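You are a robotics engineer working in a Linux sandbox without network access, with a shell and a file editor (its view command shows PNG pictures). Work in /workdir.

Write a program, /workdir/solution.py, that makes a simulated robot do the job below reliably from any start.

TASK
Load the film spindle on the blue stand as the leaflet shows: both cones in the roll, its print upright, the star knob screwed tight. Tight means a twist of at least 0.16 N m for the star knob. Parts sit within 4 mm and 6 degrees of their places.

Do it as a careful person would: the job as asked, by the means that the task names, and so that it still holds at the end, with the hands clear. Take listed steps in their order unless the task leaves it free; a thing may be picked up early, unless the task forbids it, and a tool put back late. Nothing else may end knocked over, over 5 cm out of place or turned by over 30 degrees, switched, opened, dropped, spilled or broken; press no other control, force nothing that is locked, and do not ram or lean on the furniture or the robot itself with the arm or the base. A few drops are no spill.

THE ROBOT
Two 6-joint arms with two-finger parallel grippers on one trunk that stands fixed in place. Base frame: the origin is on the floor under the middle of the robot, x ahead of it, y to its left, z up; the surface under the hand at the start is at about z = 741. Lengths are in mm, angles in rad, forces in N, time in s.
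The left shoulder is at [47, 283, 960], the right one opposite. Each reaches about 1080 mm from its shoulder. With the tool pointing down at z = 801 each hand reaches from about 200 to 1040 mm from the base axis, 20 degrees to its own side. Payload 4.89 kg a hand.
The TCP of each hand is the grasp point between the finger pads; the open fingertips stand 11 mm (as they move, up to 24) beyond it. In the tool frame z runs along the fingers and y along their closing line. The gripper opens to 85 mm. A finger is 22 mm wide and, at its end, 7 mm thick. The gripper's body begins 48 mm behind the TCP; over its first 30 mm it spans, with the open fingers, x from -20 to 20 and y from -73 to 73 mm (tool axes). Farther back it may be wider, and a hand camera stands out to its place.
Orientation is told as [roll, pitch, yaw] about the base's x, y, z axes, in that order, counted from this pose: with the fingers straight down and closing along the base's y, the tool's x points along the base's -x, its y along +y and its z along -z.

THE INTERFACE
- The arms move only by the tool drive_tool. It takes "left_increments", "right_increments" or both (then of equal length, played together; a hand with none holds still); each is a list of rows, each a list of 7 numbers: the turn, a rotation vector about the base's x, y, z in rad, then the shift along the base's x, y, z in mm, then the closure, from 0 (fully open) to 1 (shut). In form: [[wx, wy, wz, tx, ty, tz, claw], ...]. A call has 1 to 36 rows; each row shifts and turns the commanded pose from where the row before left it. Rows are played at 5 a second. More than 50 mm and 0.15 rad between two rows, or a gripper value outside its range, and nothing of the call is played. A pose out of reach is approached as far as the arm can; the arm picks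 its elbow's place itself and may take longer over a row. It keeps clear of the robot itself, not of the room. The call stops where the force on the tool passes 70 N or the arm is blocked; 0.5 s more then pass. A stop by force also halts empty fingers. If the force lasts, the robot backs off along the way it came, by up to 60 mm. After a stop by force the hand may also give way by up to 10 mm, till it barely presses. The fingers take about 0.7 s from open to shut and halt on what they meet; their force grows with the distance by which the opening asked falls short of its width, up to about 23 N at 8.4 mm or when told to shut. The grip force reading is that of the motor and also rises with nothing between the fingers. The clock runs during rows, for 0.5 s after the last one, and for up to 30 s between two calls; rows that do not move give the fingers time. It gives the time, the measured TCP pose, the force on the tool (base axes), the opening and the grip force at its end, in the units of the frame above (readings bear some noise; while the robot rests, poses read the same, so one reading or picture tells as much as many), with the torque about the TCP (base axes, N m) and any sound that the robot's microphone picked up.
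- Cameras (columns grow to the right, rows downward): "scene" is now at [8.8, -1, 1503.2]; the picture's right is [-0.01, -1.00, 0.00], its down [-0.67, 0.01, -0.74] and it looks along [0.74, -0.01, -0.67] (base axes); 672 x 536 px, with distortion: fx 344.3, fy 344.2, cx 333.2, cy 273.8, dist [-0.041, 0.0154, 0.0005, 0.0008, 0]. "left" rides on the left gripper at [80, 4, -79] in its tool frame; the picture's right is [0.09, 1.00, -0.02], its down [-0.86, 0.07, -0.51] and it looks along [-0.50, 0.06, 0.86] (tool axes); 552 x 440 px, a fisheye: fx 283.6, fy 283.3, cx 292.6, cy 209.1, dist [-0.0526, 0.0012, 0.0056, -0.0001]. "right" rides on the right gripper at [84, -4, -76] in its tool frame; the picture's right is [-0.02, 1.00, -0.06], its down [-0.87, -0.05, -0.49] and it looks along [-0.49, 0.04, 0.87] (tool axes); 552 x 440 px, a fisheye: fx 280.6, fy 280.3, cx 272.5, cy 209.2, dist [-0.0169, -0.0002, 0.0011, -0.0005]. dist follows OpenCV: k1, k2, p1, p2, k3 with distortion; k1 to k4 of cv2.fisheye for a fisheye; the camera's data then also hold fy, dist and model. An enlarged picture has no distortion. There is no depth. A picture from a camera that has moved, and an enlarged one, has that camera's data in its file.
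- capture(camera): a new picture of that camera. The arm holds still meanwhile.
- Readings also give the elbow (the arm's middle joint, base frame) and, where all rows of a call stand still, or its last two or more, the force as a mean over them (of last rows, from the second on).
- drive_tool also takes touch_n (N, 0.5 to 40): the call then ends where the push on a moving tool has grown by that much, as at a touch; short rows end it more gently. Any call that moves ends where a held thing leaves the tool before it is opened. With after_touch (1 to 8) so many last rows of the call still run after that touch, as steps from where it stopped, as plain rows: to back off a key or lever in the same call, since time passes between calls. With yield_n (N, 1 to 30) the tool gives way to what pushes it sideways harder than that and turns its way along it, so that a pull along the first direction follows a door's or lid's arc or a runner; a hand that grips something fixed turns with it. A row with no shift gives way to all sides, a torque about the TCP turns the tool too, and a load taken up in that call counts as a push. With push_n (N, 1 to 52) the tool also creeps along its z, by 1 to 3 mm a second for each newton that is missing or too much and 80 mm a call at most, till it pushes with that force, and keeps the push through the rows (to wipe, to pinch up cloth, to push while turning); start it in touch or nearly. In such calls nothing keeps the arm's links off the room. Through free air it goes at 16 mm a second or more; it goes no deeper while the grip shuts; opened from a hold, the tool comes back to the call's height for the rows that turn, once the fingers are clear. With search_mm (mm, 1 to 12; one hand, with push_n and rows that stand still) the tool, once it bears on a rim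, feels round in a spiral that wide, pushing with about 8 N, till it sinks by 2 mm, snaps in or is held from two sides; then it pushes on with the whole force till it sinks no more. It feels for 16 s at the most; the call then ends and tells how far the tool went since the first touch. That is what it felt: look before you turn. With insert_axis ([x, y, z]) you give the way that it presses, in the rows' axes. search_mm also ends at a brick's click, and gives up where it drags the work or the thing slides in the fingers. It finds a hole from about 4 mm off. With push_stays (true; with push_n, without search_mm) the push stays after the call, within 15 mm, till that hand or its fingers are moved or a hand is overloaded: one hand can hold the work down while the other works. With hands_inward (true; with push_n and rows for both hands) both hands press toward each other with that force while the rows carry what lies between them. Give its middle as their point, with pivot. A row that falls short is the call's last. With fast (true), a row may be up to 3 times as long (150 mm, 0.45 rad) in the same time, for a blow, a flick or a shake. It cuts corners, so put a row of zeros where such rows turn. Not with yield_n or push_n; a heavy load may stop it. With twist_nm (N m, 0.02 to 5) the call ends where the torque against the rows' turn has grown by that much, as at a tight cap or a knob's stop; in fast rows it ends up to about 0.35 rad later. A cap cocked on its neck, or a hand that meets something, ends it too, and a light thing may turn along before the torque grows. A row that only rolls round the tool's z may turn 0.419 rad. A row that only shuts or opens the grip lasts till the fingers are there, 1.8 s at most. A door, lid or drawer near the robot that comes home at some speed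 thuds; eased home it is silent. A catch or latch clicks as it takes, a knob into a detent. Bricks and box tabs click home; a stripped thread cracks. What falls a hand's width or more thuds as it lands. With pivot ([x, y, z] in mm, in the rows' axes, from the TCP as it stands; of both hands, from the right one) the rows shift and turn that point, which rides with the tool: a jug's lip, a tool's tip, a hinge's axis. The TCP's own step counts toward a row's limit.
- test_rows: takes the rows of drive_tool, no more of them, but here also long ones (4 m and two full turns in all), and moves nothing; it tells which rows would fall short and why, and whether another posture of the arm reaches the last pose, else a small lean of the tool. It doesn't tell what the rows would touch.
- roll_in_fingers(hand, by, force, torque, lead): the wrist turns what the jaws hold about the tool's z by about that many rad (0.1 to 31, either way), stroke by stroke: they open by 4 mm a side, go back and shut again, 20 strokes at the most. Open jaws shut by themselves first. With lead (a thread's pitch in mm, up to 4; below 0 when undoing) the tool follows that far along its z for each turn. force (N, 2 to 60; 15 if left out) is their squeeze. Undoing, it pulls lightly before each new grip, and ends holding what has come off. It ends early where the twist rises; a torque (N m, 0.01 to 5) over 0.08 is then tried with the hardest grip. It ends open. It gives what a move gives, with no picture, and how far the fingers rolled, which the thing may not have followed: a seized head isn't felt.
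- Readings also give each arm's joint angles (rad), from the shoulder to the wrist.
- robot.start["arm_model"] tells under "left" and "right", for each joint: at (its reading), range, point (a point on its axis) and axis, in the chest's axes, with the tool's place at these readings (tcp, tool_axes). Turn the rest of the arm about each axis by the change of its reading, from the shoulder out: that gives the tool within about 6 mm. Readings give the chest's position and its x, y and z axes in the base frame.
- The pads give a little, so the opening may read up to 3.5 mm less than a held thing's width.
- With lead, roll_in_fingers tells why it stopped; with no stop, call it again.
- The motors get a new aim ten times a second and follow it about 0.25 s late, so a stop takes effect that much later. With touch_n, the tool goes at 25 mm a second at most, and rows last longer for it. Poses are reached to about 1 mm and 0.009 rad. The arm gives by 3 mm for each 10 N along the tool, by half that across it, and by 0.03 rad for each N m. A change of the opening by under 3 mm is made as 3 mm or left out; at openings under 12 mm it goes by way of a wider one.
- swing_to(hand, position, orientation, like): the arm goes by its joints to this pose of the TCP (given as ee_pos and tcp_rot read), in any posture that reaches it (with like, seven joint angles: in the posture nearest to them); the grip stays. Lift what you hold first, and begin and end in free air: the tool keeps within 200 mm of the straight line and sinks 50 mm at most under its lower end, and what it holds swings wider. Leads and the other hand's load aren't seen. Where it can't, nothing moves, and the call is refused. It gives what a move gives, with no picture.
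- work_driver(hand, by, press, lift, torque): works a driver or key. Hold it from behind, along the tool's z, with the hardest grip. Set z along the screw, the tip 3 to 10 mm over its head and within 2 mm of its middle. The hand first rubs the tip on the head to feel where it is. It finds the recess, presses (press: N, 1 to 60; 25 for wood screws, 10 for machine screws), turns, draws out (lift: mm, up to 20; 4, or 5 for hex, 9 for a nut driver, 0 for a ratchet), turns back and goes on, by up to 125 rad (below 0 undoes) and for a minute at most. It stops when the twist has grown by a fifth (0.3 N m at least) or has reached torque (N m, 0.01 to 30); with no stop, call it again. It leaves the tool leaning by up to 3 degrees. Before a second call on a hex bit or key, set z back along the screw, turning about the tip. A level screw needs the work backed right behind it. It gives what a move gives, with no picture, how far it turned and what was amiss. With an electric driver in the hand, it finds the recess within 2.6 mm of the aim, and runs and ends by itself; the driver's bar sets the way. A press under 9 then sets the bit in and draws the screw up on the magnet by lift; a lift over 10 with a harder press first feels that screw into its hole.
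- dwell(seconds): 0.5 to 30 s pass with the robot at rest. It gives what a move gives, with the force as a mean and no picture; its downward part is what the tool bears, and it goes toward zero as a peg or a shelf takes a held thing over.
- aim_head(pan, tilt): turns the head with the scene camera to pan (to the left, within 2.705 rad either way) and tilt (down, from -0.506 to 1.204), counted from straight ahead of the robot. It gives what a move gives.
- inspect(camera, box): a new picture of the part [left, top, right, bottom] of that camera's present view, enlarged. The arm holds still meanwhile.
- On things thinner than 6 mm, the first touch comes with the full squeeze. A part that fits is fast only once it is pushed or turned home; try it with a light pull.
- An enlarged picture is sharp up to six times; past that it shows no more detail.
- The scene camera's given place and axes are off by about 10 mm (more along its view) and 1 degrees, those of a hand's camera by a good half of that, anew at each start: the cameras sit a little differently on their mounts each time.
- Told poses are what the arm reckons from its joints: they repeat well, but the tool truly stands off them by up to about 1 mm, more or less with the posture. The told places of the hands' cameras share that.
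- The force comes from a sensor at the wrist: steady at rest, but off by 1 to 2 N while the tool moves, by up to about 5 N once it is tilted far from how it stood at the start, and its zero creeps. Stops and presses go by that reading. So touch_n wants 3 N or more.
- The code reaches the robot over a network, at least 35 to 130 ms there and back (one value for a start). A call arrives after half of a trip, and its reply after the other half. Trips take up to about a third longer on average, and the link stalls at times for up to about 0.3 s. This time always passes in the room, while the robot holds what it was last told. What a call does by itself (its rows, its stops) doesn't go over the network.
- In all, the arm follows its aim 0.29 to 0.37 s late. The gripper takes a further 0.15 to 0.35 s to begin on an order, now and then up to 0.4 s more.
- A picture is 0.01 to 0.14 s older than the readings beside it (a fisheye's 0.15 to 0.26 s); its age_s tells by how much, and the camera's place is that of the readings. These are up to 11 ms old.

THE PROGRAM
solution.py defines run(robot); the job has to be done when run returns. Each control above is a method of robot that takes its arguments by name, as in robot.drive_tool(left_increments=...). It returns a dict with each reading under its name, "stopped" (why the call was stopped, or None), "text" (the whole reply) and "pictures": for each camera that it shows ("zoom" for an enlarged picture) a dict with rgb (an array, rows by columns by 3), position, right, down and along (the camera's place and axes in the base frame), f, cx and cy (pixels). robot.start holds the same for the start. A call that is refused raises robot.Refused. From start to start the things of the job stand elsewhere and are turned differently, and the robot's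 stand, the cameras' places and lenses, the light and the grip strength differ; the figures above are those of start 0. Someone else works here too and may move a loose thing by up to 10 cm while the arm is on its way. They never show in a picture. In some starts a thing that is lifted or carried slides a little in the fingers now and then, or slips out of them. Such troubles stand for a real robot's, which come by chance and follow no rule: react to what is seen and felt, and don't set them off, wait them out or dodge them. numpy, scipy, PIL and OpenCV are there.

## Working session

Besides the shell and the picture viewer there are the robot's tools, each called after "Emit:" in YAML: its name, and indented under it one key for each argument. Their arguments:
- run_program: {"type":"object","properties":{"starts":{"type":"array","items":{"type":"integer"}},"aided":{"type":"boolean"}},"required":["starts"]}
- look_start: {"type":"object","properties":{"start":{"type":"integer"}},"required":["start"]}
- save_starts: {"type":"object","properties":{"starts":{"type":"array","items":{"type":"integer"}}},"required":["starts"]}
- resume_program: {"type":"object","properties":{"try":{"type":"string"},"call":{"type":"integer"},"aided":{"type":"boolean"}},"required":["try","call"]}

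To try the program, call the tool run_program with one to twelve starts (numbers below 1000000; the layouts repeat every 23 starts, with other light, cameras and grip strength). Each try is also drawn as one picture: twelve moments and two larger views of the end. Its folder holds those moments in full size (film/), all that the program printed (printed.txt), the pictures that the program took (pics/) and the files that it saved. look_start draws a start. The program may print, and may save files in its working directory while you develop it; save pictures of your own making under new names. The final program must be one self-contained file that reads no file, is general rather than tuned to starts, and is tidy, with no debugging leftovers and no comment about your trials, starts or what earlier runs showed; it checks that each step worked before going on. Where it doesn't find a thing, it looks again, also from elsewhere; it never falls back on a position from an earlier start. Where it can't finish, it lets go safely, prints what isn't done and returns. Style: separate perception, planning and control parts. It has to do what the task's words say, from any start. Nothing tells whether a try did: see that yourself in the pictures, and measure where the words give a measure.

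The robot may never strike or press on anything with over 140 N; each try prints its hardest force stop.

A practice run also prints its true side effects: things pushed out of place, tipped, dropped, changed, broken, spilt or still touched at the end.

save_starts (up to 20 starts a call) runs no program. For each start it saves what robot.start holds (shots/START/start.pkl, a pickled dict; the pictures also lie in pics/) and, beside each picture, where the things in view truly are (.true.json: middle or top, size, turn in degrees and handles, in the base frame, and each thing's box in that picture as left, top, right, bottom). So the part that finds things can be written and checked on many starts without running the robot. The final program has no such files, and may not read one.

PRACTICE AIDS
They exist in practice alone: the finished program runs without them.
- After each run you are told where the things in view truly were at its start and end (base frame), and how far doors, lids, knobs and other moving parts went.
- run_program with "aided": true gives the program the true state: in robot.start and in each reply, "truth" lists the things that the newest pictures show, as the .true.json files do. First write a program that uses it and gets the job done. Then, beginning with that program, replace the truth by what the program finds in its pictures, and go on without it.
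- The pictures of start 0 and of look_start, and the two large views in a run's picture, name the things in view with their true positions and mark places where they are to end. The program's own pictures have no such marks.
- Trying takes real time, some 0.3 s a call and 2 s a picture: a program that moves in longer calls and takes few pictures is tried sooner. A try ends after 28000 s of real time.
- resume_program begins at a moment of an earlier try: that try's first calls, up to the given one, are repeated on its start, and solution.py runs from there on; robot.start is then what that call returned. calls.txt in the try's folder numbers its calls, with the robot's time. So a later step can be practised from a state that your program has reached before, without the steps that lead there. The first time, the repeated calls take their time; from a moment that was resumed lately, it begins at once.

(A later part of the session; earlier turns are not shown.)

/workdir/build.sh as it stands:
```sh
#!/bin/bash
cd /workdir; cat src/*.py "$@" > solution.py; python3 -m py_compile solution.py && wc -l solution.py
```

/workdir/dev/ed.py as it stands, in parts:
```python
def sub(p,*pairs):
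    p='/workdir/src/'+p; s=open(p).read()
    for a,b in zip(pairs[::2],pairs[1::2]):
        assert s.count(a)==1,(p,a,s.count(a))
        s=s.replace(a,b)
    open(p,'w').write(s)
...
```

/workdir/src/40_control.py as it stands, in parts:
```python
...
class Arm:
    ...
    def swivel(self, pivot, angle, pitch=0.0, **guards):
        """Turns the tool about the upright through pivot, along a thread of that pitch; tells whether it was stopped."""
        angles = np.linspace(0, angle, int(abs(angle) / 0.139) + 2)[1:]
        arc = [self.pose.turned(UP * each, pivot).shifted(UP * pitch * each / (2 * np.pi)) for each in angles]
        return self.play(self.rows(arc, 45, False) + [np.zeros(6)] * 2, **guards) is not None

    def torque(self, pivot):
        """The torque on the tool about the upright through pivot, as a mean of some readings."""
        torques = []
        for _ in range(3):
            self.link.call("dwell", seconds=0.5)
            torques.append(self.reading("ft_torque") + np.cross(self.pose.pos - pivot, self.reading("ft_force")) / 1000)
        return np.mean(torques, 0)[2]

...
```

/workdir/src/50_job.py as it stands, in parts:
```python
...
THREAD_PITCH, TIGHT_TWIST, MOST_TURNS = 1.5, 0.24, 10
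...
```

```bash
cd /workdir && cat src/30_plan.py src/40_control.py
```

```text
# =============================================================================
# Planning
# =============================================================================

# With this lean the spindle passes by the hand while a part goes all the way down it.
FULL_LEAN = 42 * DEG
LEAST_CLEARANCE, AMPLE_CLEARANCE = 3, 30


@dataclass(frozen=True)
class Step:
    """A step of the leaflet, with the grip for its part."""
    name: str
    shape: Shape
    seat: float          # height of the part's underside over the table, once fitted
    width: float         # between the pads
    tips: float          # height of the fingertips over the part's underside
    leans: tuple
    inverted: bool = False
    aside: float = 0.0   # of the grip from the part's axis

    def grasp(self, foot, scale, azimuth, lean, wall=1):
        """The tool's pose on the part standing at foot."""
        rot, corner = attitude(azimuth, lean), 11 * lean / FULL_LEAN
        point = foot + UP * (self.tips * scale + (11 - corner) * np.sin(lean)) + rot[:, 1] * wall * self.aside * scale
        return Pose(rot, point - rot @ (corner, 0, fingertip_reach(self.width * scale)))

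    @property
    def opening(self):
        return self.width + 22


ANY_LEAN = (0.0, 20 * DEG, FULL_LEAN)
STEPS = [
    Step("spindle", SPINDLE, 9, 13.3, 115, (FULL_LEAN,)),
    Step("brass pulley", PULLEY, 32, 51, 1.5, (FULL_LEAN,)),
    Step("lower plate", PLATE, 43.5, 47.5, 26.5, (FULL_LEAN,), inverted=True),
    Step("film roll", ROLL, 57, 20, 98, (FULL_LEAN,), aside=41),
    Step("upper plate", PLATE, 157, 39.5, 28.5, ANY_LEAN),
    Step("red disc", DISC, 194, 42, 1.2, ANY_LEAN),
    Step("star knob", KNOB, 201.6, 41, 4, ANY_LEAN),
]


class ArmModel:
    """Where an arm reaches with its elbow up, and where its forearm and wrist then are."""
    LINK_RADIUS = 45

    def __init__(self, model, chest):
        points, axes = np.array(model["point"]), np.array(model["axis"])
        self.base, self.ranges = points[0] + chest, np.array(model["range"])
        self.upper, self.fore = (norm(np.cross(points[b] - points[a], axes[1])) for a, b in ((1, 3), (3, 4)))
        self.aside = (points[5] - points[0]) @ axes[1]
        self.wrist = norm(np.cross(points[6] - points[5], axes[6]))
        self.tool = (model["tcp"] - points[5]) @ np.array(model["tool_axes"])[2]

    def heading(self, point):
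        out = (point - self.base)[:2]
        return bearing(out) - np.arcsin(np.clip(self.aside / norm(out), -1, 1))

    def posture(self, pose):
        """The elbow's bend, the wrist's roll and points along the links; None out of reach."""
        along = pose.rot[:, 2]
        wrist = pose.pos - self.tool * along
        forward, left, _ = turn(UP * self.heading(wrist)).T
        link = unit(np.cross(along, left))
        knee = wrist - self.wrist * link
        out, up = (knee - self.base) @ forward, (knee - self.base) @ UP
        bend = np.arccos(np.clip((out ** 2 + up ** 2 - self.upper ** 2 - self.fore ** 2)
                                 / (2 * self.upper * self.fore), -1, 1))
        shoulder = np.arctan2(out, up) - np.arctan2(self.fore * np.sin(bend), self.upper + self.fore * np.cos(bend))
        roll = np.arctan2(np.cross(link, pose.rot[:, 0]) @ along, -link @ pose.rot[:, 0])
        angles = np.array([shoulder, bend, shoulder + bend + np.arctan2(link @ UP, link @ forward), roll])
        low, high = self.ranges[[1, 3, 4, 6]].T
        if bend < 0.28 or abs(along @ left) > 0.85 or np.any((angles < low + 0.1) | (angles > high - 0.1)):
            return None
        elbow = self.base + self.upper * (np.sin(shoulder) * forward + np.cos(shoulder) * UP)
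        spans = [(elbow, knee - self.aside * left), (knee - 1.15 * self.aside * left, knee),
                 (knee - 25 * link, wrist), (wrist - 25 * along, wrist + 70 * along)]
        return Posture(bend, roll, np.vstack([np.linspace(*span, int(norm(span[1] - span[0]) / 30)) for span in spans]))

    def within_reach(self, pose):
        """The pose, drawn toward the shoulder as far as the arm needs."""
        outward = turn(UP * self.heading(pose.pos)) @ X
        return next(filter(self.posture, (pose.shifted(-outward * draw) for draw in range(0, 90, 10))), pose)


Posture = namedtuple("Posture", "bend roll links")
Grip = namedtuple("Grip", "side azimuth lean wall goal_azimuth")
Stroke = namedtuple("Stroke", "lean start end")


class Planner:
    """Rates poses and ways of the arms against the things on the bench."""

    def __init__(self, start, bench):
        self.bench = bench
        self.arms = {side: ArmModel(model, start["chest position"]) for side, model in start["arm_model"].items()}

    def clearance(self, side, poses, opening, spared=()):
        """The least room round hand and forearm at these poses; -1 if one is out of reach."""
        postures = [self.arms[side].posture(pose) for pose in poses]
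        if not all(postures):
            return -1
        hand = np.vstack([Hand(pose, opening).points() for pose in poses])
        links = np.vstack([posture.links for posture in postures])
        room = links[:, 2].min() - ArmModel.LINK_RADIUS - self.bench.z
        for thing in self.bench.things():
            if thing not in spared:
                room = min(room, thing.distance(hand), thing.distance(links, 100) - ArmModel.LINK_RADIUS)
        return room

    def ascent(self, side, pose, hang=0.0):
        """Poses on the way up to the travelling height; the way bends in where the reach ends."""
        rise = max(self.bench.travel_height(hang) - pose.pos[2], 0)
        poses = [pose.shifted(UP * lift) for lift in (0, 25, 70, 150) if lift < rise] + [pose.shifted(UP * rise)]
        return poses[:2] + [self.arms[side].within_reach(higher) for higher in poses[2:]]

    def cost(self, side, pose, opening, spared=(), hang=0.0, plumb=False):
        """How awkward it is to come down to a pose; with plumb, the way has to be straight."""
        poses = self.ascent(side, pose, hang)
        room, drawn = self.clearance(side, poses, opening, spared), norm((poses[-1].pos - pose.pos)[:2])
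        if room < LEAST_CLEARANCE or (plumb and drawn):
            return np.inf
        low, high = (self.arms[side].posture(poses[k]) for k in (0, -1))
        if abs(low.roll) > 100 * DEG:
            return np.inf
        return (6 * ramp(room, AMPLE_CLEARANCE, 0) ** 2 + 2 * ramp(high.bend, 0.8, 0.2) ** 2 + drawn / 40
                + 0.3 * low.roll ** 2 + 0.2 * self.arms[side].heading(pose.pos) ** 2)

    def transfer(self, step, thing, goal, goal_yaw=None):
        """The best grip for taking thing to stand at goal, or None."""
        bench, options, keyed = self.bench, [], goal_yaw is not None
        azimuths = wrap(np.arange(0, 360, 15) * DEG)
        goal_azimuths = wrap(azimuths + (goal_yaw - thing.yaw if keyed else 0))
        change = wrap(goal_azimuths - azimuths[:, None])
        fits = np.abs(wrap(thing.yaw + change - goal_yaw, thing.shape.period)) < 0.01 if keyed else True
        for side, lean, wall in product(self.arms, step.leans, (1, -1) if step.aside else (1,)):
            def costs(foot, choices, spared, plumb):
                return np.array([self.cost(side, step.grasp(foot, thing.scale, azimuth, lean, wall), step.opening,
                                           spared, step.tips, plumb) for azimuth in choices])
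            total = (costs(thing.bottom, azimuths, [thing], False)[:, None] + 0.2 * change ** 2 + lean
                     + costs(goal, goal_azimuths, [thing, bench.stand] + bench.stack, True) + np.where(fits, 0, np.inf))
            first, last = np.unravel_index(total.argmin(), total.shape)
            options.append((total.min(), Grip(side, azimuths[first], lean, wall, goal_azimuths[last])))
        cost, grip = min(options, key=lambda option: option[0])
        return grip if np.isfinite(cost) else None

    def stroke(self, side, knob, leans=(0.0, 10 * DEG, 20 * DEG, 30 * DEG, FULL_LEAN)):
        """The least lean with which a hand can turn the knob a good way, and the azimuths from and to."""
        step, heading, strokes = STEPS[-1], self.arms[side].heading(knob.bottom), []
        for lean in leans:
            def is_clear(azimuth):
                pose = step.grasp(knob.bottom, knob.scale, azimuth, lean)
                return self.clearance(side, [pose, pose.shifted(15 * UP)], step.opening) > LEAST_CLEARANCE
            ends = [[heading, *takewhile(is_clear, heading + np.arange(0, 131, 10) * DEG * sense)][-1] for sense in (1, -1)]
            strokes.append(Stroke(lean, *ends))
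        return max(strokes, key=lambda stroke: min(stroke.start - stroke.end, 115 * DEG))

    def viewpoint(self, side, target, azimuth, lean, distance):
        """A clear pose, as near to that asked as may be, from which the hand's camera sees target; or None."""
        options = []
        for farther, swing, tip in product((0, 50, 110), (0, 20, -20, 45, -45), (0, 15, 30)):
            rot = attitude(azimuth + swing * DEG, lean + tip * DEG)
            seen = np.array([82, 0, -78]) + (distance + farther) * (turn(-Y * 14 * DEG) @ UP)
            options.append((farther / 60 + abs(swing) / 25 + tip / 12, Pose(rot, target - rot @ seen)))
        for _, pose in sorted(options, key=lambda option: option[0]):
            if self.cost(side, pose, 85) < 2.5:
                return pose
        return None

    def route(self, side, start, end, opening, hang=None):
        """The corners of a way between two poses: direct if that is amply clear, else over all things."""
        between = [start.toward(end, share) for share in np.linspace(0, 1, 9)]
        rolls = [posture.roll for posture in map(self.arms[side].posture, (start, end)) if posture]
        spin = rolls[-1] - rolls[0] if rolls else 0.0
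        if hang is None and abs(spin) < 2 and self.clearance(side, between, opening) > 45:
            return [end]
        up, down = (self.corners(self.ascent(side, pose, hang or 0.0)) for pose in (start, end))
        halfway = [Pose(start.rot @ turn(-UP * spin / 2), (up[-1].pos + down[-1].pos) / 2)] if abs(spin) >= 2 else []
        return [*up, *halfway, *down[::-1], end]

    @staticmethod
    def corners(ascent):
        return [pose for pose, above in zip(ascent, ascent[1:]) if norm((above.pos - pose.pos)[:2]) > 1] + ascent[-1:]


# =============================================================================
# Control
# =============================================================================

class Trouble(Exception):
    """A step did not go as planned."""


class Link:
    """The robot's controls, with the newest readings kept."""

    def __init__(self, robot):
        self.robot, self.readings = robot, dict(robot.start)

    def call(self, control, **arguments):
        try:
            reply = getattr(self.robot, control)(**arguments)
        except self.robot.Refused as refusal:
            raise Trouble(f"the robot refused {control}: {refusal}") from refusal
        self.readings.update(reply)
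        return reply


class Camera:
    """One of the robot's cameras; carrier gives the pose of what it rides on."""

    def __init__(self, link, name, carrier=Pose):
        self.link, self.name, self.carrier, self.error = link, name, carrier, Pose()
        self.keep(link.readings["pictures"][name])

    def keep(self, picture):
        self.lens, self.mount = picture, self.carrier().inverse() @ View(picture).told

    def capture(self):
        self.keep(self.link.call("capture", camera=self.name)["pictures"][self.name])
        return View(self.lens, self.error)

    def zoom(self, points, margin=0.0):
        """An enlarged view of the points and what lies within margin of them."""
        whole = View(self.lens)
        whole.camera = self.carrier() @ self.mount @ self.error
        around = margin * unit(np.array(list(product((-1.0, 0.0, 1.0), repeat=3))))
        pixels = whole.project((np.reshape(points, (-1, 1, 3)) + around).reshape(-1, 3))
        low = np.clip(pixels.min(0), 0, whole.size - 40)
        high = np.clip(pixels.max(0), low + 40, whole.size)
        reply = self.link.call("inspect", camera=self.name, box=[int(edge) for edge in (*low, *high)])
        return View(reply["pictures"]["zoom"], self.error)


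class Arm:
    """An arm with its gripper and camera. All moves aim at absolute poses."""

    def __init__(self, link, side):
        self.link, self.side, self.closure = link, side, 0.0
        self.camera = Camera(link, side, lambda: self.pose)
        self.held = None  # the thing in the fingers, placed in the tool frame

    def reading(self, name):
        return np.array(self.link.readings[f"{self.side}_{name}"], float)

    @property
    def pose(self):
        return Pose(Rotation.from_euler("xyz", self.reading("tcp_rot")).as_matrix() @ FINGERS_DOWN, self.reading("ee_pos"))

    @property
    def azimuth(self):
        return bearing(np.cross(self.pose.rot[:, 1], UP))

    @property
    def hand(self):
        return Hand(self.pose, float(self.reading("grip_width")))

    @property
    def load(self):
        return replace(self.held, pose=self.pose @ self.held.pose)

    def hold(self, thing):
        self.held = replace(thing, pose=self.pose.inverse() @ thing.pose)

    def play(self, rows, **guards):
        """Plays rows of turn and shift; gives why they were stopped, or None."""
        for first in range(0, len(rows), 36):
            chunk = [[*map(float, row), self.closure] for row in rows[first:first + 36]]
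            stopped = self.link.call("drive_tool", **{f"{self.side}_increments": chunk}, **guards)["stopped"]
            if self.held and (self.hand.opening < 5 or "left the tool" in (stopped or "")):
                name, self.held = self.held.shape.name, None
                raise Trouble(f"the {name} slipped out of the fingers")
            if stopped:
                return stopped
        return None

    def rows(self, targets, stride, eased):
        rows, start = [], self.pose
        for target in targets:
            change = np.concatenate([turn_between(start.rot, target.rot), target.pos - start.pos])
            count = int(np.ceil(max(norm(change[:3]) / 0.14, norm(change[3:]) / stride)))
            shares = np.array([0.3, 0.7] + [1.0] * (count - 2) + [0.7, 0.3] if eased and count > 1 else [1.0] * count)
            rows += [change * share / shares.sum() for share in shares]
            start = target
        return rows

    def move(self, *targets, stride=45):
        """Goes through free air by way of the targets and comes to rest at the last."""
        for way in (targets, targets[-1:]):
            stopped = self.play(self.rows(way, stride, True) + [np.zeros(6)] * 2)
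            if stopped or norm(self.pose.pos - way[-1].pos) < 4:
                break
        if stopped or norm(self.pose.pos - targets[-1].pos) > 8:
            raise Trouble(f"the {self.side} arm did not get where it should ({stopped or 'it fell short'})")

    def trim(self, error):
        """Takes out a small level error; the arm goes by whole millimetres."""
        shift = np.round(error) * (1, 1, 0)
        if shift.any():
            self.move(self.pose.shifted(shift))

    def swivel(self, pivot, angle, pitch=0.0, **guards):
        """Turns the tool about the upright through pivot, along a thread of that pitch; tells whether it was stopped."""
        angles = np.linspace(0, angle, int(abs(angle) / 0.139) + 2)[1:]
        arc = [self.pose.turned(UP * each, pivot).shifted(UP * pitch * each / (2 * np.pi)) for each in angles]
        return self.play(self.rows(arc, 45, False) + [np.zeros(6)] * 2, **guards) is not None

    def torque(self, pivot):
        """The torque on the tool about the upright through pivot, as a mean of some readings."""
        torques = []
        for _ in range(3):
            self.link.call("dwell", seconds=0.5)
            torques.append(self.reading("ft_torque") + np.cross(self.pose.pos - pivot, self.reading("ft_force")) / 1000)
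        return np.mean(torques, 0)[2]

    def feel(self, target, force, stride=5):
        """Goes toward target till it meets that force; tells whether it did."""
        return self.play(self.rows([target], stride, False) + [np.zeros(6)], touch_n=force) is not None

    def open(self, opening):
        self.held, self.closure = None, float(np.clip(1 - opening / 85, 0, 1))
        self.play([np.zeros(6)] * 2)

    def shut(self):
        self.closure = 1.0
        self.play([np.zeros(6)] * 3)
```

```bash
cd /workdir && cat src/50_job.py; cat src/0*; cat dev/hooks.py dev/ed.py dev/tr.sh dev/show.py
```

```text
class Job:
    """Runs the leaflet's steps, checking each."""
    TRIES = 3
    # Azimuth, lean and distance of the views by which a hand's camera is calibrated on the stand.
    CALIBRATION_VIEWS = [(0, 0, 340), (-75, 0, 215), (0, 42, 200), (75, 0, 215), (0, -15, 230)]
    # Offsets (ahead, aside, turn) for further tries when a part does not go on at once.
    NUDGES = [(0, 0, 0), (0, 0, 0), (1, 0, 1), (-1, 0, -1), (0, 1, -1), (0, -1, 1), (-1, 0, 1), (1, 0, -1),
              (0, 0, 2), (0, 0, -2), (2, 0, 0), (-2, 0, 0)]

    def __init__(self, robot):
        self.link, self.bench = Link(robot), Bench()
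        self.arms = {side: Arm(self.link, side) for side in ("left", "right")}
        self.head = Camera(self.link, "scene")
        self.planner = Planner(robot.start, self.bench)
        self.stands = {}  # the stand as each arm measures it

    # ---- moving about

    def travel(self, arm, pose):
        hang = max(arm.pose.pos[2] - 24 - arm.load.bottom[2], 0) if arm.held else None
        arm.move(*self.planner.route(arm.side, arm.pose, pose, arm.hand.opening, hang))

    def park(self, but=None):
        """Takes the arms to their sides, out of each other's way and of the head's view."""
        for arm in self.arms.values():
            rest = Pose(attitude(0), (470, 500 if arm.side == "left" else -500, self.bench.travel_height(80)))
            if arm is not but and norm(arm.pose.pos - rest.pos) > 40:
                self.travel(arm, rest)

    def face(self, arm, target, azimuth, lean, distance):
        """Brings the hand's camera to bear on target; tells whether it could."""
        heading = self.planner.arms[arm.side].heading(target)
        pose = self.planner.viewpoint(arm.side, target, heading + azimuth, lean, distance)
        if pose:
            self.park(but=arm)
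            self.travel(arm, pose)
        return pose is not None

    # ---- looking about

    def table_views(self):
        """Two enlarged views from the head that cover the work top."""
        self.park()
        (near, right), (far, left) = self.bench.table.min(0), self.bench.table.max(0)
        middle, z = (left + right) / 2, self.bench.z
        return [self.head.zoom([(near, edge, z), (near, inner, z), (far, middle, z)])
                for edge, inner in ((left, middle - 50), (right, middle + 50))]

    def overlook(self):
        """Finds the table, the leaflet, the stand and the loose things from the head."""
        bench = self.bench
        self.park()
        for pan in (0.0, 0.3, -0.3):
            self.link.call("aim_head", pan=pan, tilt=0.76)
            self.link.call("dwell", seconds=0.5)
            bench.table = find_table(self.head.capture(), bench.z)
            if bench.table is not None:
                views = self.table_views()
                bench.leaflet = find_leaflet(views, bench.table, bench.z)
                seen = find_things(views, bench.ground(), bench.z, bench.scale)
                bench.note([thing for thing in seen if thing.shape is not STAND])
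                bench.stand = next((thing for thing in seen if thing.shape is STAND), None)
                if bench.stand:
                    return views
        raise Trouble("the blue stand is nowhere to be seen")

    def calibrate_hand(self, arm):
        stand, sightings = self.bench.stand, []
        for azimuth, lean, distance in self.CALIBRATION_VIEWS:
            if not self.face(arm, stand.middle, azimuth * DEG, lean * DEG, distance):
                continue
            view = arm.camera.zoom(stand.middle, 110 if sightings else 150)
            blockers = [arm.hand] + self.bench.loose
            for rough in find_things([view], self.bench.ground(stand.bottom, 250), stand.bottom[2], stand.scale,
                                     LOOKS[:1], blockers)[:1]:
                yaw = stand.yaw + wrap(rough.yaw - stand.yaw, STAND.period)
                seen = fit_standing(view, standing(STAND, rough.bottom, rough.scale, yaw), 2, 3, DEG, blockers=blockers)
                sightings.append((view, seen))
                arm.camera.error, stand = calibrate(sightings, stand)
        if len(sightings) < 3:
            raise Trouble(f"the {arm.side} hand's camera could not measure the stand")
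        self.stands[arm.side] = self.bench.stand = stand
        self.bench.z, self.bench.scale = stand.bottom[2], stand.scale

    def prepare(self):
        """Finds the things, and puts all three cameras right by the stand."""
        views, rough = self.overlook(), self.bench.stand
        for arm in self.arms.values():
            self.calibrate_hand(arm)
        camera, stand = views[0].told, self.bench.stand
        self.head.error = Pose(pos=camera.local(stand.middle) - camera.local(rough.middle) * stand.scale / rough.scale)
        views = [View(view.picture, self.head.error) for view in views]
        self.bench.leaflet = find_leaflet(views, self.bench.table, self.bench.z)

    def survey(self):
        """Brings the places of the loose things up to date."""
        self.take_in(self.table_views(), self.bench.ground())

    def take_in(self, views, ground, shape=None, hand=None):
        """Notes the loose things, or those of one shape, that the views show; gives them."""
        bench = self.bench
        shapes = {shape} if shape else {HOLDER} | {step.shape for step in STEPS[len(bench.stack):]}
        looks = [look for look in LOOKS if look.shape in shapes or (look.shape is HOLDER and SPINDLE in shapes)]
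        seen = find_things(views, ground, bench.z, bench.scale, looks, bench.stack + ([hand] if hand else []))
        eye = views[0].camera.pos
        seen = [thing for thing in seen if not any(part.hides(thing.middle[None], eye)[0] for part in bench.stack[1:])]
        bench.note(seen)
        return [thing for thing in seen if thing in bench.loose and shape in (None, thing.shape)]

    def search(self, shape):
        """Looks over the table with the hands' cameras for what the head cannot see."""
        bench = self.bench
        behind = [thing.bottom + 110 * unit(thing.bottom * (1, 1, 0)) for thing in bench.each(ROLL) + [bench.stand]]
        spots = behind + [np.array([x, y, bench.z]) for y in (-400, -130, 130, 400) for x in (650, 950)]
        for spot in spots:
            for arm in sorted(self.arms.values(), key=lambda each: norm(self.planner.arms[each.side].base - spot)):
                if self.face(arm, spot, 0, 5 * DEG, 400):
                    if self.take_in([arm.camera.zoom(spot, 230)], bench.ground(spot, 330), shape, arm.hand):
                        return
                    if not any(spot is each for each in behind):
                        break
        raise Trouble(f"the {shape.name} is nowhere to be seen")

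    def locate(self, step):
        self.survey()
        if not self.bench.each(step.shape):
            self.search(step.shape)
        return max(self.bench.each(step.shape), key=lambda thing: (thing.axis[2] < 0) == step.inverted)

    # ---- taking a part

    def take(self, step, thing, grip):
        """Looks at the thing from above and from close by, then grips it."""
        arm, bench = self.arms[grip.side], self.bench
        if self.face(arm, thing.bottom, 0, 15 * DEG, 400):
            bench.forget(thing)
            view = arm.camera.zoom([thing.bottom, thing.top], 130)
            seen = self.take_in([view], bench.ground(thing.bottom, 220), thing.shape, arm.hand)
            thing = next((other for other in seen if norm(other.bottom - thing.bottom) < 25
                          and other.axis @ thing.axis > 0), None)
            if not thing:
                raise Trouble(f"the {step.name} is no longer where it was")

        def grasp(part):
            return step.grasp(part.bottom, part.scale, grip.azimuth, grip.lean, grip.wall)

        back = turn(UP * grip.azimuth) @ X * -30 * grip.lean / FULL_LEAN
        self.travel(arm, grasp(thing).shifted(back + 45 * UP))
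        guess = bench.each(HOLDER)[0] if thing.shape is SPINDLE else thing
        view = arm.camera.zoom([guess.bottom, guess.top], guess.shape.radius + 20)
        guess = standing(guess.shape, (*guess.bottom[:2], self.stands[arm.side].bottom[2]), bench.scale, guess.yaw,
                         guess.axis[2] < 0)
        close = fit_standing(view, guess, 2, 0.5, 0.3 * DEG, scale=0.005, blockers=[arm.hand])
        if close.support < 0.4:
            raise Trouble(f"the {step.name} is no longer where it was")
        close = fit_spindle(view, close, [arm.hand]) if thing.shape is SPINDLE else close
        arm.open(step.opening)
        arm.move(grasp(close).shifted(30 * UP))
        if arm.feel(grasp(close), 4):
            if arm.pose.pos[2] > grasp(close).pos[2] + 3:
                raise Trouble(f"the fingers met something on their way down to the {step.name}")
            arm.move(arm.pose.shifted(UP))
        arm.shut()
        bench.forget(thing)
        if abs(arm.hand.opening - step.width * close.scale) > 4:
            raise Trouble(f"the fingers did not get the {step.name}")
        closing = arm.pose.rot[:, 1]
        arm.hold(replace(close, pose=close.pose.shifted(closing * ((arm.pose.pos - grasp(close).pos) @ closing))))
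        return arm

    def measure_load(self, arm, step):
        """Measures how the part lies in the fingers; gives the view."""
        load = arm.load
        far_end = load.bottom - 25 * UP if load.shape in (SPINDLE, KNOB) else load.top
        view = arm.camera.zoom([load.on_axis(20) if load.shape in (SPINDLE, KNOB) else load.bottom, far_end],
                               load.shape.radius + 14)
        closing = arm.pose.rot[:, 1]
        ahead = unit(np.cross(closing, load.axis))
        frame = Pose(np.column_stack([ahead, np.cross(load.axis, ahead), load.axis]),
                     load.bottom + unit(load.top - load.bottom) * (step.tips + 8))
        fits = []
        for doubt in (1, 3):
            spread = [2 * doubt, 1, 2 * doubt, DEG, (1.5 if step.tips > 50 else 4) * doubt * DEG,
                      3 * DEG if load.shape.period else 0, 0]
            fits.append(EdgeFit(view, load, frame, spread, [arm.hand]).solve())
        best = fits[1] if fits[1].support > fits[0].support + 0.05 else fits[0]
        if best.support > 0.3:
            arm.hold(best)
        return view

    # ---- fitting a part

    def measure_axis(self, arm, view):
        """Where the socket or the spindle's tip is, from the view of the held part where that shows it."""
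        stand = self.stands[arm.side]
        guide = {SPINDLE: stand, KNOB: self.seated(STEPS[-2], arm)}.get(arm.held.shape)
        if guide:
            seen = fit_standing(view, guide, 1.5, 1, 0.3 * DEG, 0.5 * DEG, blockers=[arm.hand, arm.load] + self.bench.stack[:1])
            if seen.support > 0.4:
                return seen.top[:2]
        return stand.top[:2]

    def seated(self, step, arm):
        """The step's part as it should stand once fitted."""
        stand = self.stands[arm.side]
        return standing(step.shape, stand.on_axis(step.seat), stand.scale, stand.yaw, step.inverted)

    def aligned(self, arm, foot, twist=0.0):
        """The tool's pose that holds the part upright on foot, the spindle square with its socket."""
        load = arm.load
        pose = arm.pose.turned(np.cross(unit(load.top - load.bottom), UP), load.bottom)
        if load.shape is SPINDLE:
            pose = pose.turned(UP * (wrap(self.stands[arm.side].yaw - load.yaw, SPINDLE.period) + twist), load.bottom)
        return pose.shifted(foot - load.bottom)

    def start_on(self, arm, step, grip):
        """Carries the part over the stand and starts it into the socket or onto the spindle."""
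        stand, load = self.stands[arm.side], arm.load
        mouth = stand.top if step.shape is SPINDLE else self.seated(STEPS[0], arm).top
        depth, play = {SPINDLE: (7, 0.7), KNOB: (3, 1.3)}.get(step.shape, (10, 3))
        hover = arm.pose.turned(UP * wrap(grip.goal_azimuth - grip.azimuth), load.bottom)
        self.travel(arm, hover.shifted(mouth + 18 * UP - load.bottom))
        for ahead, aside, twist in self.NUDGES:
            nudge = turn(UP * grip.goal_azimuth) @ (ahead, aside, 0) * play
            for _ in range(3):
                foot = np.append(self.measure_axis(arm, self.measure_load(arm, step)), mouth[2] + 7)
                before, hover = arm.pose, self.aligned(arm, foot + nudge, 3 * DEG * twist)
                arm.move(hover, stride=20)
                if norm((hover.pos - before.pos)[:2]) < 4 and (step.shape is not SPINDLE or before.pos[2] - hover.pos[2] < 4):
                    break
            arm.trim(foot + nudge - arm.load.bottom)
            if not arm.feel(arm.pose.shifted(-UP * (7 + depth)), 3.5, stride=min(play * 1.5, 3)):
                return
            arm.move(hover)
        raise Trouble(f"the {step.name} does not go on")

    def slide_home(self, arm, step):
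        seat = self.seated(step, arm).bottom[2]
        for force in (6, 8, 10, 12):
            arm.feel(arm.pose.shifted(UP * (seat - 4 - arm.load.bottom[2])), force)
            if arm.load.bottom[2] < seat + 1.5:
                return
            arm.move(arm.pose.shifted(3 * UP))
            self.measure_load(arm, step)
            arm.move(self.aligned(arm, np.append(self.stands[arm.side].top[:2], arm.load.bottom[2])))
        arm.feel(arm.pose.shifted(-8 * UP), 5)

    def let_go(self, arm):
        """Opens the fingers and draws the hand up, clear of what they held."""
        arm.open(min(arm.hand.opening + 16, 85))
        arm.move(*self.planner.corners(self.planner.ascent(arm.side, arm.pose)), stride=35)
        arm.open(85)

    def measure_fitted(self, arm, step):
        """The step's part on the spindle, which may lean, as the hand's camera now sees it; or None."""
        seat, stand = self.seated(step, arm), self.stands[arm.side]
        ends = [seat.bottom, seat.on_axis(60) if step.shape is SPINDLE else seat.top + 8 * UP]
        view = arm.camera.zoom(ends, step.shape.radius + 20)
        blockers = [arm.hand, stand] + self.bench.stack
        spread = [0.8, 0.8, 2.5, 2 * DEG, 2 * DEG, 6 * DEG if step.shape is KNOB else 0, 0]
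        guesses = [replace(seat, pose=seat.pose.turned(UP * yaw * DEG, seat.bottom).shifted(UP * lift))
                   for yaw, lift in product((0, 15, 30, 45) if step.shape is KNOB else (0,), (0, 7))]
        best = max((EdgeFit(view, guess, Pose(pos=stand.top), spread, blockers).solve() for guess in guesses),
                   key=lambda thing: thing.support)
        return best if best.support > 0.4 else None

    def straighten(self, arm, part):
        """Takes the spindle, which leans with that part, by its top and sets it upright."""
        step, top = STEPS[-1], self.seated(STEPS[-1], arm)
        stroke = self.planner.stroke(arm.side, top)
        upright = step.grasp(top.bottom + 2 * UP, top.scale, (stroke.start + stroke.end) / 2, stroke.lean)
        leaning = upright.shifted(unit(part.top - part.bottom) * (1, 1, 0) * (step.seat - STAND.height))
        self.travel(arm, leaning.shifted(25 * UP))
        if not arm.feel(leaning, 4):
            arm.shut()
            arm.move(upright, stride=3)
        self.let_go(arm)

    def is_fitted(self, step):
        """Looks whether the step's part sits in its place; a leaning spindle is set right."""
        arm = min(self.arms.values(), key=lambda each: norm(each.pose.pos - self.bench.stand.top))
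        seat, misses = self.seated(step, arm), 0
        for azimuth in (0, 30, -30, 0):
            self.face(arm, seat.on_axis(30) if step.shape is SPINDLE else seat.middle, azimuth * DEG, 35 * DEG,
                      150 + 1.5 * step.shape.radius)
            part = self.measure_fitted(arm, step)
            if not part or abs(part.bottom[2] - seat.bottom[2]) > 3:
                misses += 1
                if misses == 2:
                    return False
            elif norm(part.axis - seat.axis) > 1.2 * DEG:
                self.straighten(arm, part)
            else:
                break
        return True

    # ---- screwing the knob down

    def regrip_knob(self, arm, step, stroke):
        """Winds the open hand back to the start of the stroke and takes the knob anew."""
        pivot, scale = np.append(self.stands[arm.side].top[:2], arm.load.bottom[2]), arm.load.scale
        arm.open(step.opening)
        middle = (stroke.start + stroke.end) / 2
        arm.move(step.grasp(pivot, scale, middle, stroke.lean))
        knob = self.measure_fitted(arm, step)
        if not knob:
            raise Trouble("the star knob is not on the spindle")
        pivot[2] = knob.bottom[2]
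        arm.move(step.grasp(pivot, scale, stroke.start, stroke.lean))
        arm.shut()
        if abs(arm.hand.opening - step.width * scale) > 4:
            raise Trouble("the fingers did not get the star knob")
        arm.hold(standing(KNOB, pivot, scale))

    def tighten(self, arm, step):
        """Turns the knob on by small steps; tells whether it then bore the twist asked for."""
        knob = arm.load
        arm.open(step.opening)
        arm.swivel(knob.bottom, 0.15)
        idle = arm.torque(knob.bottom)
        arm.shut()
        arm.hold(knob)
        for _ in range(10):
            arm.swivel(knob.bottom, -0.03)
            if arm.torque(knob.bottom) - idle >= TIGHT_TWIST or idle - arm.torque(knob.bottom) >= TIGHT_TWIST:
                return True
        return False

    def screw_down(self, arm, step, grip):
        arm.feel(arm.pose.shifted(-6 * UP), 3.5, stride=1)
        stroke = self.planner.stroke(arm.side, arm.load, [grip.lean])
        start = grip.goal_azimuth + wrap(arm.azimuth - grip.goal_azimuth)
        arm.swivel(arm.load.bottom, stroke.start - start)
        turned = 0.0
        while turned < MOST_TURNS * 2 * np.pi:
            if arm.swivel(arm.load.bottom, stroke.end - stroke.start, THREAD_PITCH, twist_nm=0.11) and self.tighten(arm, step):
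                return
            turned += max(stroke.start - stroke.end, 1)
            stroke = self.planner.stroke(arm.side, arm.load)
            self.regrip_knob(arm, step, stroke)
        raise Trouble("the star knob does not get tight")

    # ---- the steps

    def attempt(self, step):
        thing, stand = self.locate(step), self.bench.stand
        goal = stand.on_axis(step.seat)
        grip = self.planner.transfer(step, thing, goal, stand.yaw if step.shape is SPINDLE else None)
        if not grip:
            raise Trouble(f"no arm can bring the {step.name} to the stand")
        arm = self.take(step, thing, grip)
        self.start_on(arm, step, grip)
        if step.shape is KNOB:
            self.screw_down(arm, step, grip)
        else:
            self.slide_home(arm, step)

    def free_hands(self):
        for arm in self.arms.values():
            if arm.closure > 0:
                self.let_go(arm)

    def fit(self, step):
        for _ in range(self.TRIES):
            try:
                self.attempt(step)
            except Trouble as trouble:
                print(f"Trouble: {trouble}.")
            self.free_hands()
            if self.is_fitted(step):
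                self.bench.stack.append(self.seated(step, self.arms["right"]))
                return
        raise Trouble(f"the {step.name} could not be fitted")


THREAD_PITCH, TIGHT_TWIST, MOST_TURNS = 1.5, 0.24, 10


def run(robot):
    job = Job(robot)
    try:
        job.prepare()
        for step in STEPS:
            job.fit(step)
        print("Done: the spindle is loaded and the star knob is tight.")
    except Trouble as trouble:
        print(f"Stopped: {trouble}. Not done: {', '.join(step.name for step in STEPS[len(job.bench.stack):])}.")
    job.park()


# ======== development hooks (not part of the final program)
import pickle as _pk, traceback as _tb, sys as _sys
np.set_printoptions(precision=1,suppress=True,linewidth=250)
_LOG=[]; _TR=open('trace.txt','w'); _S={'t':0,'job':None,'truth':None}
def _say(*a): print(f"[{_S['t']:.0f}]",*a,file=_TR,flush=True)
def _where():
    f=_sys._getframe(2); n=[]
    while f:
        if f.f_code.co_qualname.startswith('Job.') and '<' not in f.f_code.co_qualname: n.append(f.f_code.co_name)
        f=f.f_back
    return '<'.join(n[:2])
_call=Link.call
def _c(self,control,**a):
    r=_call(self,control,**a); _S['t']=r.get('time',_S['t'])
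    if r.get('truth'): _S['truth']=r['truth']
    if control in('capture','inspect'):
        P=list(r['pictures'].values())[0]; P['id']=len(_LOG)
        _LOG.append(dict(cam=a['camera'],tag=_where(),t=_S['t'],pic={**P,'rgb':cv2.imencode('.png',P['rgb'])[1]},truth=r.get('truth'),fits=[],
            state={k:v for k,v in self.readings.items() if k not in('pictures','text','arm_model','truth')}))
        _S['truth']=r.get('truth')
    elif control=='drive_tool':
        h=list(a)[0].split('_')[0]; g={k:v for k,v in a.items() if 'incr' not in k}
        _say('  mv',_where(),h[0],len(list(a.values())[0]),g or '','p',r[h+'_ee_pos'],'r',r[h+'_tcp_rot'],'F',r[h+'_ft_force'],'Tz',r[h+'_ft_torque'][2],'w',r[h+'_grip_width'],(r['stopped'] or '')[:34],r.get('heard') or '')
    return r
Link.call=_c
def _enc(t): return ('hand',t.pose.rot,t.pose.pos,t.opening) if isinstance(t,Hand) else (t.shape.name,t.pose.rot,t.pose.pos,t.scale,t.support)
_solve=EdgeFit.solve
def _s(self):
    r=_solve(self); i=self.view.picture.get('id')
    if i is not None:
        _LOG[i]['fits'].append(dict(guess=_enc(self.guess),fit=_enc(r),cam=(self.view.camera.rot,self.view.camera.pos),frame=(self.frame.rot,self.frame.pos),spread=self.spread.sum(0),blockers=[_enc(b) for b in self.blockers]))
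        if _LOG[i]['cam']!='scene':
            tr=[t for t in _LOG[i]['truth'] or [] if t['name'].split()[-1]==r.shape.name.split()[-1]]
            tr=min(tr,key=lambda t:norm(r.middle-t['centre'])) if tr else None
            _say('  fit',i,_where(),r.shape.name,f'sup {r.support:.2f} sc {r.scale:.3f}','at',r.bottom,'d',r.bottom-self.guess.bottom,'tilt',r.axis[:2]/DEG,f'yaw {r.yaw/DEG:.1f}' if r.shape.period else '',
                 *(('| err',r.middle-tr['centre'],'tilt',tr['tilt'],f"dyaw {wrap(r.yaw-tr['yaw']*DEG,r.shape.period)/DEG:.1f}" if r.shape.period else '') if tr else ()))
    return r
EdgeFit.solve=_s
_cal=calibrate
def calibrate(s,g):
    e,st=_cal(s,g); _say('CAL',len(s),e.pos,turn_between(np.eye(3),e.rot)/DEG*10,st.bottom,f'{st.yaw/DEG:.1f} {st.scale:.4f}'); return e,st
_tf=Planner.transfer
def _t(self,step,thing,*a,**k):
    g=_tf(self,step,thing,*a,**k); _say('PLAN',step.name,thing.bottom,g and [x if isinstance(x,(str,int)) else round(x/DEG) for x in g]); return g
Planner.transfer=_t
_tq=Arm.torque
def _q(self,p):
    r=_tq(self,p); _say(f'  torque {r:.3f}'); return r
Arm.torque=_q
_sk=Planner.stroke
def _k(self,*a):
    r=_sk(self,*a); _say('  stroke',np.array(r)/DEG); return r
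Planner.stroke=_k
_ti=Trouble.__init__
def _tin(self,m): _ti(self,m); _say('TROUBLE',m)
Trouble.__init__=_tin
_run=run
def run(robot):
    try: _run(robot)
    finally: _pk.dump(_LOG,open('log.pkl','wb')); _say('END')
def sub(p,*pairs):
    p='/workdir/src/'+p; s=open(p).read()
    for a,b in zip(pairs[::2],pairs[1::2]):
        assert s.count(a)==1,(p,a,s.count(a))
        s=s.replace(a,b)
    open(p,'w').write(s)
def between(p,a,b,new):
    p='/workdir/src/'+p; s=open(p).read(); assert s.count(a)==1,(a,s.count(a)); i=s.index(a); j=s.index(b,i) if b else len(s)
    open(p,'w').write(s[:i]+new+s[j:])
#!/bin/bash
# usage: tr.sh run before after [pattern]
grep -B$2 -A$3 -E "${4:-TROUBLE}" /workdir/runs/$1/trace.txt | sed -e 's/stopped in row \([0-9]*\) ([a-z]* hand):/STOP\1/' -e "s/'//g" -e 's/<attempt//' -e 's/, /,/g' -e 's/  */ /g' | cut -c1-${W:-190}
from lib import *
SH={s.name:s for s in (STAND,HOLDER,SPINDLE,PULLEY,PLATE,ROLL,DISC,KNOB)}
def dec(e): return Hand(Pose(e[1],e[2]),e[3]) if e[0]=='hand' else Thing(SH[e[0]],Pose(e[1],e[2]),e[3],e[4])
def load(d):
    L=pickle.load(open(glob.glob(f'/workdir/runs/*{d}/log.pkl')[-1] if '/' not in d else d,'rb'))
    return L
def view(l):
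    P=dict(l['pic']); P['rgb']=cv2.imdecode(P['rgb'],1); v=View(P)
    if l['fits']: v.camera=Pose(*l['fits'][0]['cam'])
    return v
if __name__=='__main__':
    ims=[]; size=int(os.environ.get('S',480))
    for a in sys.argv[1:]:
        if 'start' in a: L=load(a); continue
        l=L[int(a)]; best={}
        for f in l['fits']:
            if f['fit'][0] in SH and f['fit'][4]>=best.get(f['fit'][0],[0]*5)[4]: best[f['fit'][0]]=f['fit']
        hd=[dec(b) for f in l['fits'][:1] for b in f['blockers'] if b[0]=='hand']
        ims.append(draw(view(l),[] if os.environ.get('RAW') else [dec(e) for e in best.values()],hd,size,f"{a} {l['tag'][:22]} "+' '.join(f'{e[4]:.2f}' for e in best.values())))
    mont(ims,min(len(ims),1920//size),'/workdir/my/m1.png')cat: 'src/0*': No such file or directory
```

```bash
cd /workdir && cat dev/lib.py dev/t9.py exp/e12.py; ./build.sh dev/hooks.py; ls runs | tail -40
```

```text
import sys,glob,pickle,time,os
sys.path.insert(0,'/workdir/tools')
from mont import mont
for _f in sorted(glob.glob('/workdir/src/*.py')): exec(compile(open(_f).read(),_f,'exec'))
np.set_printoptions(precision=2,suppress=True,linewidth=200)
def draw(view,things,blockers=(),size=480,tag='',crop=None,flip=None):
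    im=np.ascontiguousarray(view.picture['rgb'][...,::-1]); im=(255*(im/255.)**0.8).astype(np.uint8)
    o=np.zeros(2)
    if crop is not None:
        uv=view.project(things[0].edges(view.camera.pos)[0]); c=(uv.min(0)+uv.max(0))/2; r=(uv.max(0)-uv.min(0)).max()/2*crop
        o=np.maximum(c-r,0).astype(int); e=(c+r).astype(int); im=im[o[1]:e[1],o[0]:e[0]]
    k=size/max(im.shape); im=cv2.resize(im,None,fx=k,fy=k,interpolation=cv2.INTER_CUBIC if k>1 else cv2.INTER_AREA)
    for t,col in zip(things,[(255,0,255),(0,255,255),(255,255,0),(0,0,255)]*9):
        p,_=t.edges(view.camera.pos); ok=np.ones(len(p),bool)
        for b in blockers: ok&=~b.hides(p,view.camera.pos)
        for u in (view.project(p[ok])-o+.5)*k-.5:
            if np.abs(u).max()<5000: cv2.circle(im,(int(u[0]*16),int(u[1]*16)),14,col,-1,cv2.LINE_AA,4)
    if flip if flip is not None else view.camera.pos[2]<1400: im=np.ascontiguousarray(im[::-1,::-1])
    cv2.putText(im,tag,(3,16),0,0.5,(0,0,0),3);cv2.putText(im,tag,(3,16),0,0.5,(255,255,255),1)
    return im
def tool(state,h): return Pose(Rotation.from_euler('xyz',state[h+'_tcp_rot']).as_matrix()@FINGERS_DOWN,state[h+'_ee_pos'])
from lib import *
def setup(n):
    f=glob.glob(f'/workdir/runs/01[45]_start{n}/log.pkl')[0]
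    L=pickle.load(open(f,'rb')); V=[View(l['pic']) for l in L]
    st=pickle.load(open(f'/workdir/shots/{n}/start.pkl','rb'))
    b=Bench(); b.table=find_table(V[0],741); b.leaflet=find_leaflet(V[1:],b.table,741)
    T=find_things(V[1:],b.ground(),741,1.0); b.note([t for t in T if t.shape is not STAND]); b.stand=[t for t in T if t.shape is STAND][0]
    return b,Planner(st,b),V
if __name__=='__main__':
  ims=[]
  for n in (1,4,17,9,14,7):
    b,P,V=setup(n); print(n,'stand',b.stand.bottom,'leaflet',b.leaflet.bottom-270*b.leaflet.pose.rot[:,0],round(b.leaflet.yaw/DEG),[(t.shape.name[-5:],t.bottom[:2].round().tolist()) for t in b.loose])
    s=STEPS[0] if n==14 else STEPS[-1]; t=b.each(s.shape)[0]
    if n!=14: b.loose=[t]+b.each(HOLDER)
    for h in P.arms:
        for nm,foot in(('src',t.bottom),('goal',b.stand.on_axis(s.seat))):
            out=[]
            for az in range(-90,91,15):
                g=s.grasp(foot,1,az*DEG,s.leans[0]); hi=g.at_height(b.travel_height(s.tips)); p=P.arms[h].posture(g); q=P.arms[h].posture(hi)
                out.append(f"{p.bend if p else 0:.1f}/{q.bend if q else 0:.1f}/{P.clearance(h,[g],s.opening,[t]):.0f}")
            print('  ',h,nm,*out)
    ims.append(cv2.resize(V[0].picture['rgb'][120:380,100:600,::-1],None,fx=1.28,fy=1.28))
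  mont(ims,3,'/workdir/my/m1.png')

def _run(robot):
    job=Job(robot); job.prepare(); b=job.bench; rnd=np.random.default_rng(int(b.stand.bottom[0]*100))
    job.survey(); todo=[]
    for step in STEPS:
        c=[t for t in b.each(step.shape) if (t.axis[2]<0)==step.inverted]
        if c: todo.append((step,c[0]))
    for k in rnd.permutation(len(todo)):
        step,thing=todo[k]
        try:
            step=replace(step,leans=(FULL_LEAN,))
            if not b.each(step.shape): continue
            thing=min(b.each(step.shape),key=lambda t:norm(t.bottom-thing.bottom))
            g=job.planner.transfer(step,thing,b.stand.on_axis(step.seat))
            if not g: continue
            arm=job.take(step,thing,g)
            foot=thing.bottom.copy(); foot[0]=np.clip(foot[0],700,860); foot[1]=np.clip(foot[1],b.stand.bottom[1]-330,b.stand.bottom[1]+330)
            if rnd.random()<0.35:
                a=rnd.uniform(0,6.3); foot=b.stand.bottom+rnd.uniform(40,100)*np.array([np.cos(a),np.sin(a),0])
            job.travel(arm,arm.pose.shifted(foot+UP*rnd.uniform(140,220)-arm.load.bottom))
            amt=rnd.choice([0.15,1.0]) if step.shape in(PULLEY,DISC,SPINDLE) else rnd.uniform(0.4,1)
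            P=arm.pose; P=P.turned(P.rot[:,1]*amt*rnd.uniform(30,70)*DEG,arm.load.middle)
            try: arm.move(P)
            except Trouble: pass
            arm.open(85); job.let_go(arm)
        except Trouble as t:
            print(t); job.free_hands()
    job.head.capture(); truth=_S['truth']; job.table_views(); b.loose=b.each(HOLDER)
    _LOG[-1]['meta']=dict(stand=_enc(b.stand),loose=[_enc(t) for t in b.loose],leaflet=b.leaflet and _enc(b.leaflet),table=b.table,z=b.z,scale=b.scale,
        errors={n:(c.error.rot,c.error.pos) for n,c in dict(scene=job.head,left=job.arms['left'].camera,right=job.arms['right'].camera).items()})
    for t in truth:
        if t['name'].split()[-1] in('stand','holder','leaflet') or t['centre'][2]<700: continue
        c=np.array(t['centre'])+np.append(rnd.normal(0,10,2),0); arm=job.arms['left' if c[1]>0 else 'right']
        for az in (50,-50):
            try:
                if job.face(arm,c,az*DEG,20*DEG,300):
                    arm.camera.zoom(c,max(t['size'])*0.65+45); _LOG[-1]['target']=t
            except Trouble as e: print(e)
    job.park()
1412 solution.py
014_start2
014_start3
014_start4
014_start5
014_start8
015_start10
015_start11
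015_start12
015_start13
015_start15
015_start17
015_start7
015_start9
016_start13
017_start13
018_start13
019_start13
020_start13
020_start9
021_start10
021_start11
021_start12
021_start15
021_start17
021_start32
021_start36
021_start6
021_start7
022_start29
022_start30
022_start33
022_start34
022_start35
022_start38
022_start40
022_start55
022_start59
022_start75
022_start76
022_start79
```

View /workdir/start0/pics/000_scene.png

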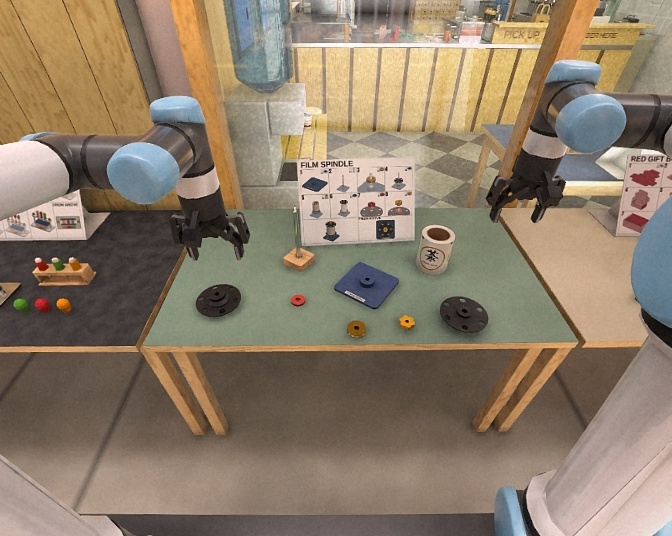

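```bash
cd /workdir/dev && cat > /tmp/e1.py <<'E'
from ed import *
sub('50_job.py','''            else:
                break
        return True

    # ---- screwing''','''            else:
                return True
        return False

    # ---- screwing''',
'''        for _ in range(10):
            arm.swivel(knob.bottom, -0.03)
            if arm.torque(knob.bottom) - idle >= TIGHT_TWIST or idle - arm.torque(knob.bottom) >= TIGHT_TWIST:
''','''        for _ in range(8):
            arm.swivel(knob.bottom, -0.05)
            if arm.torque(knob.bottom) - idle >= TIGHT_TWIST:
''','TRIES = 3','TRIES = 4')
E
cp /tmp/e1.py e_.py && python3 e_.py && cd .. && ./build.sh dev/hooks.py
```

```text
1412 solution.py
```

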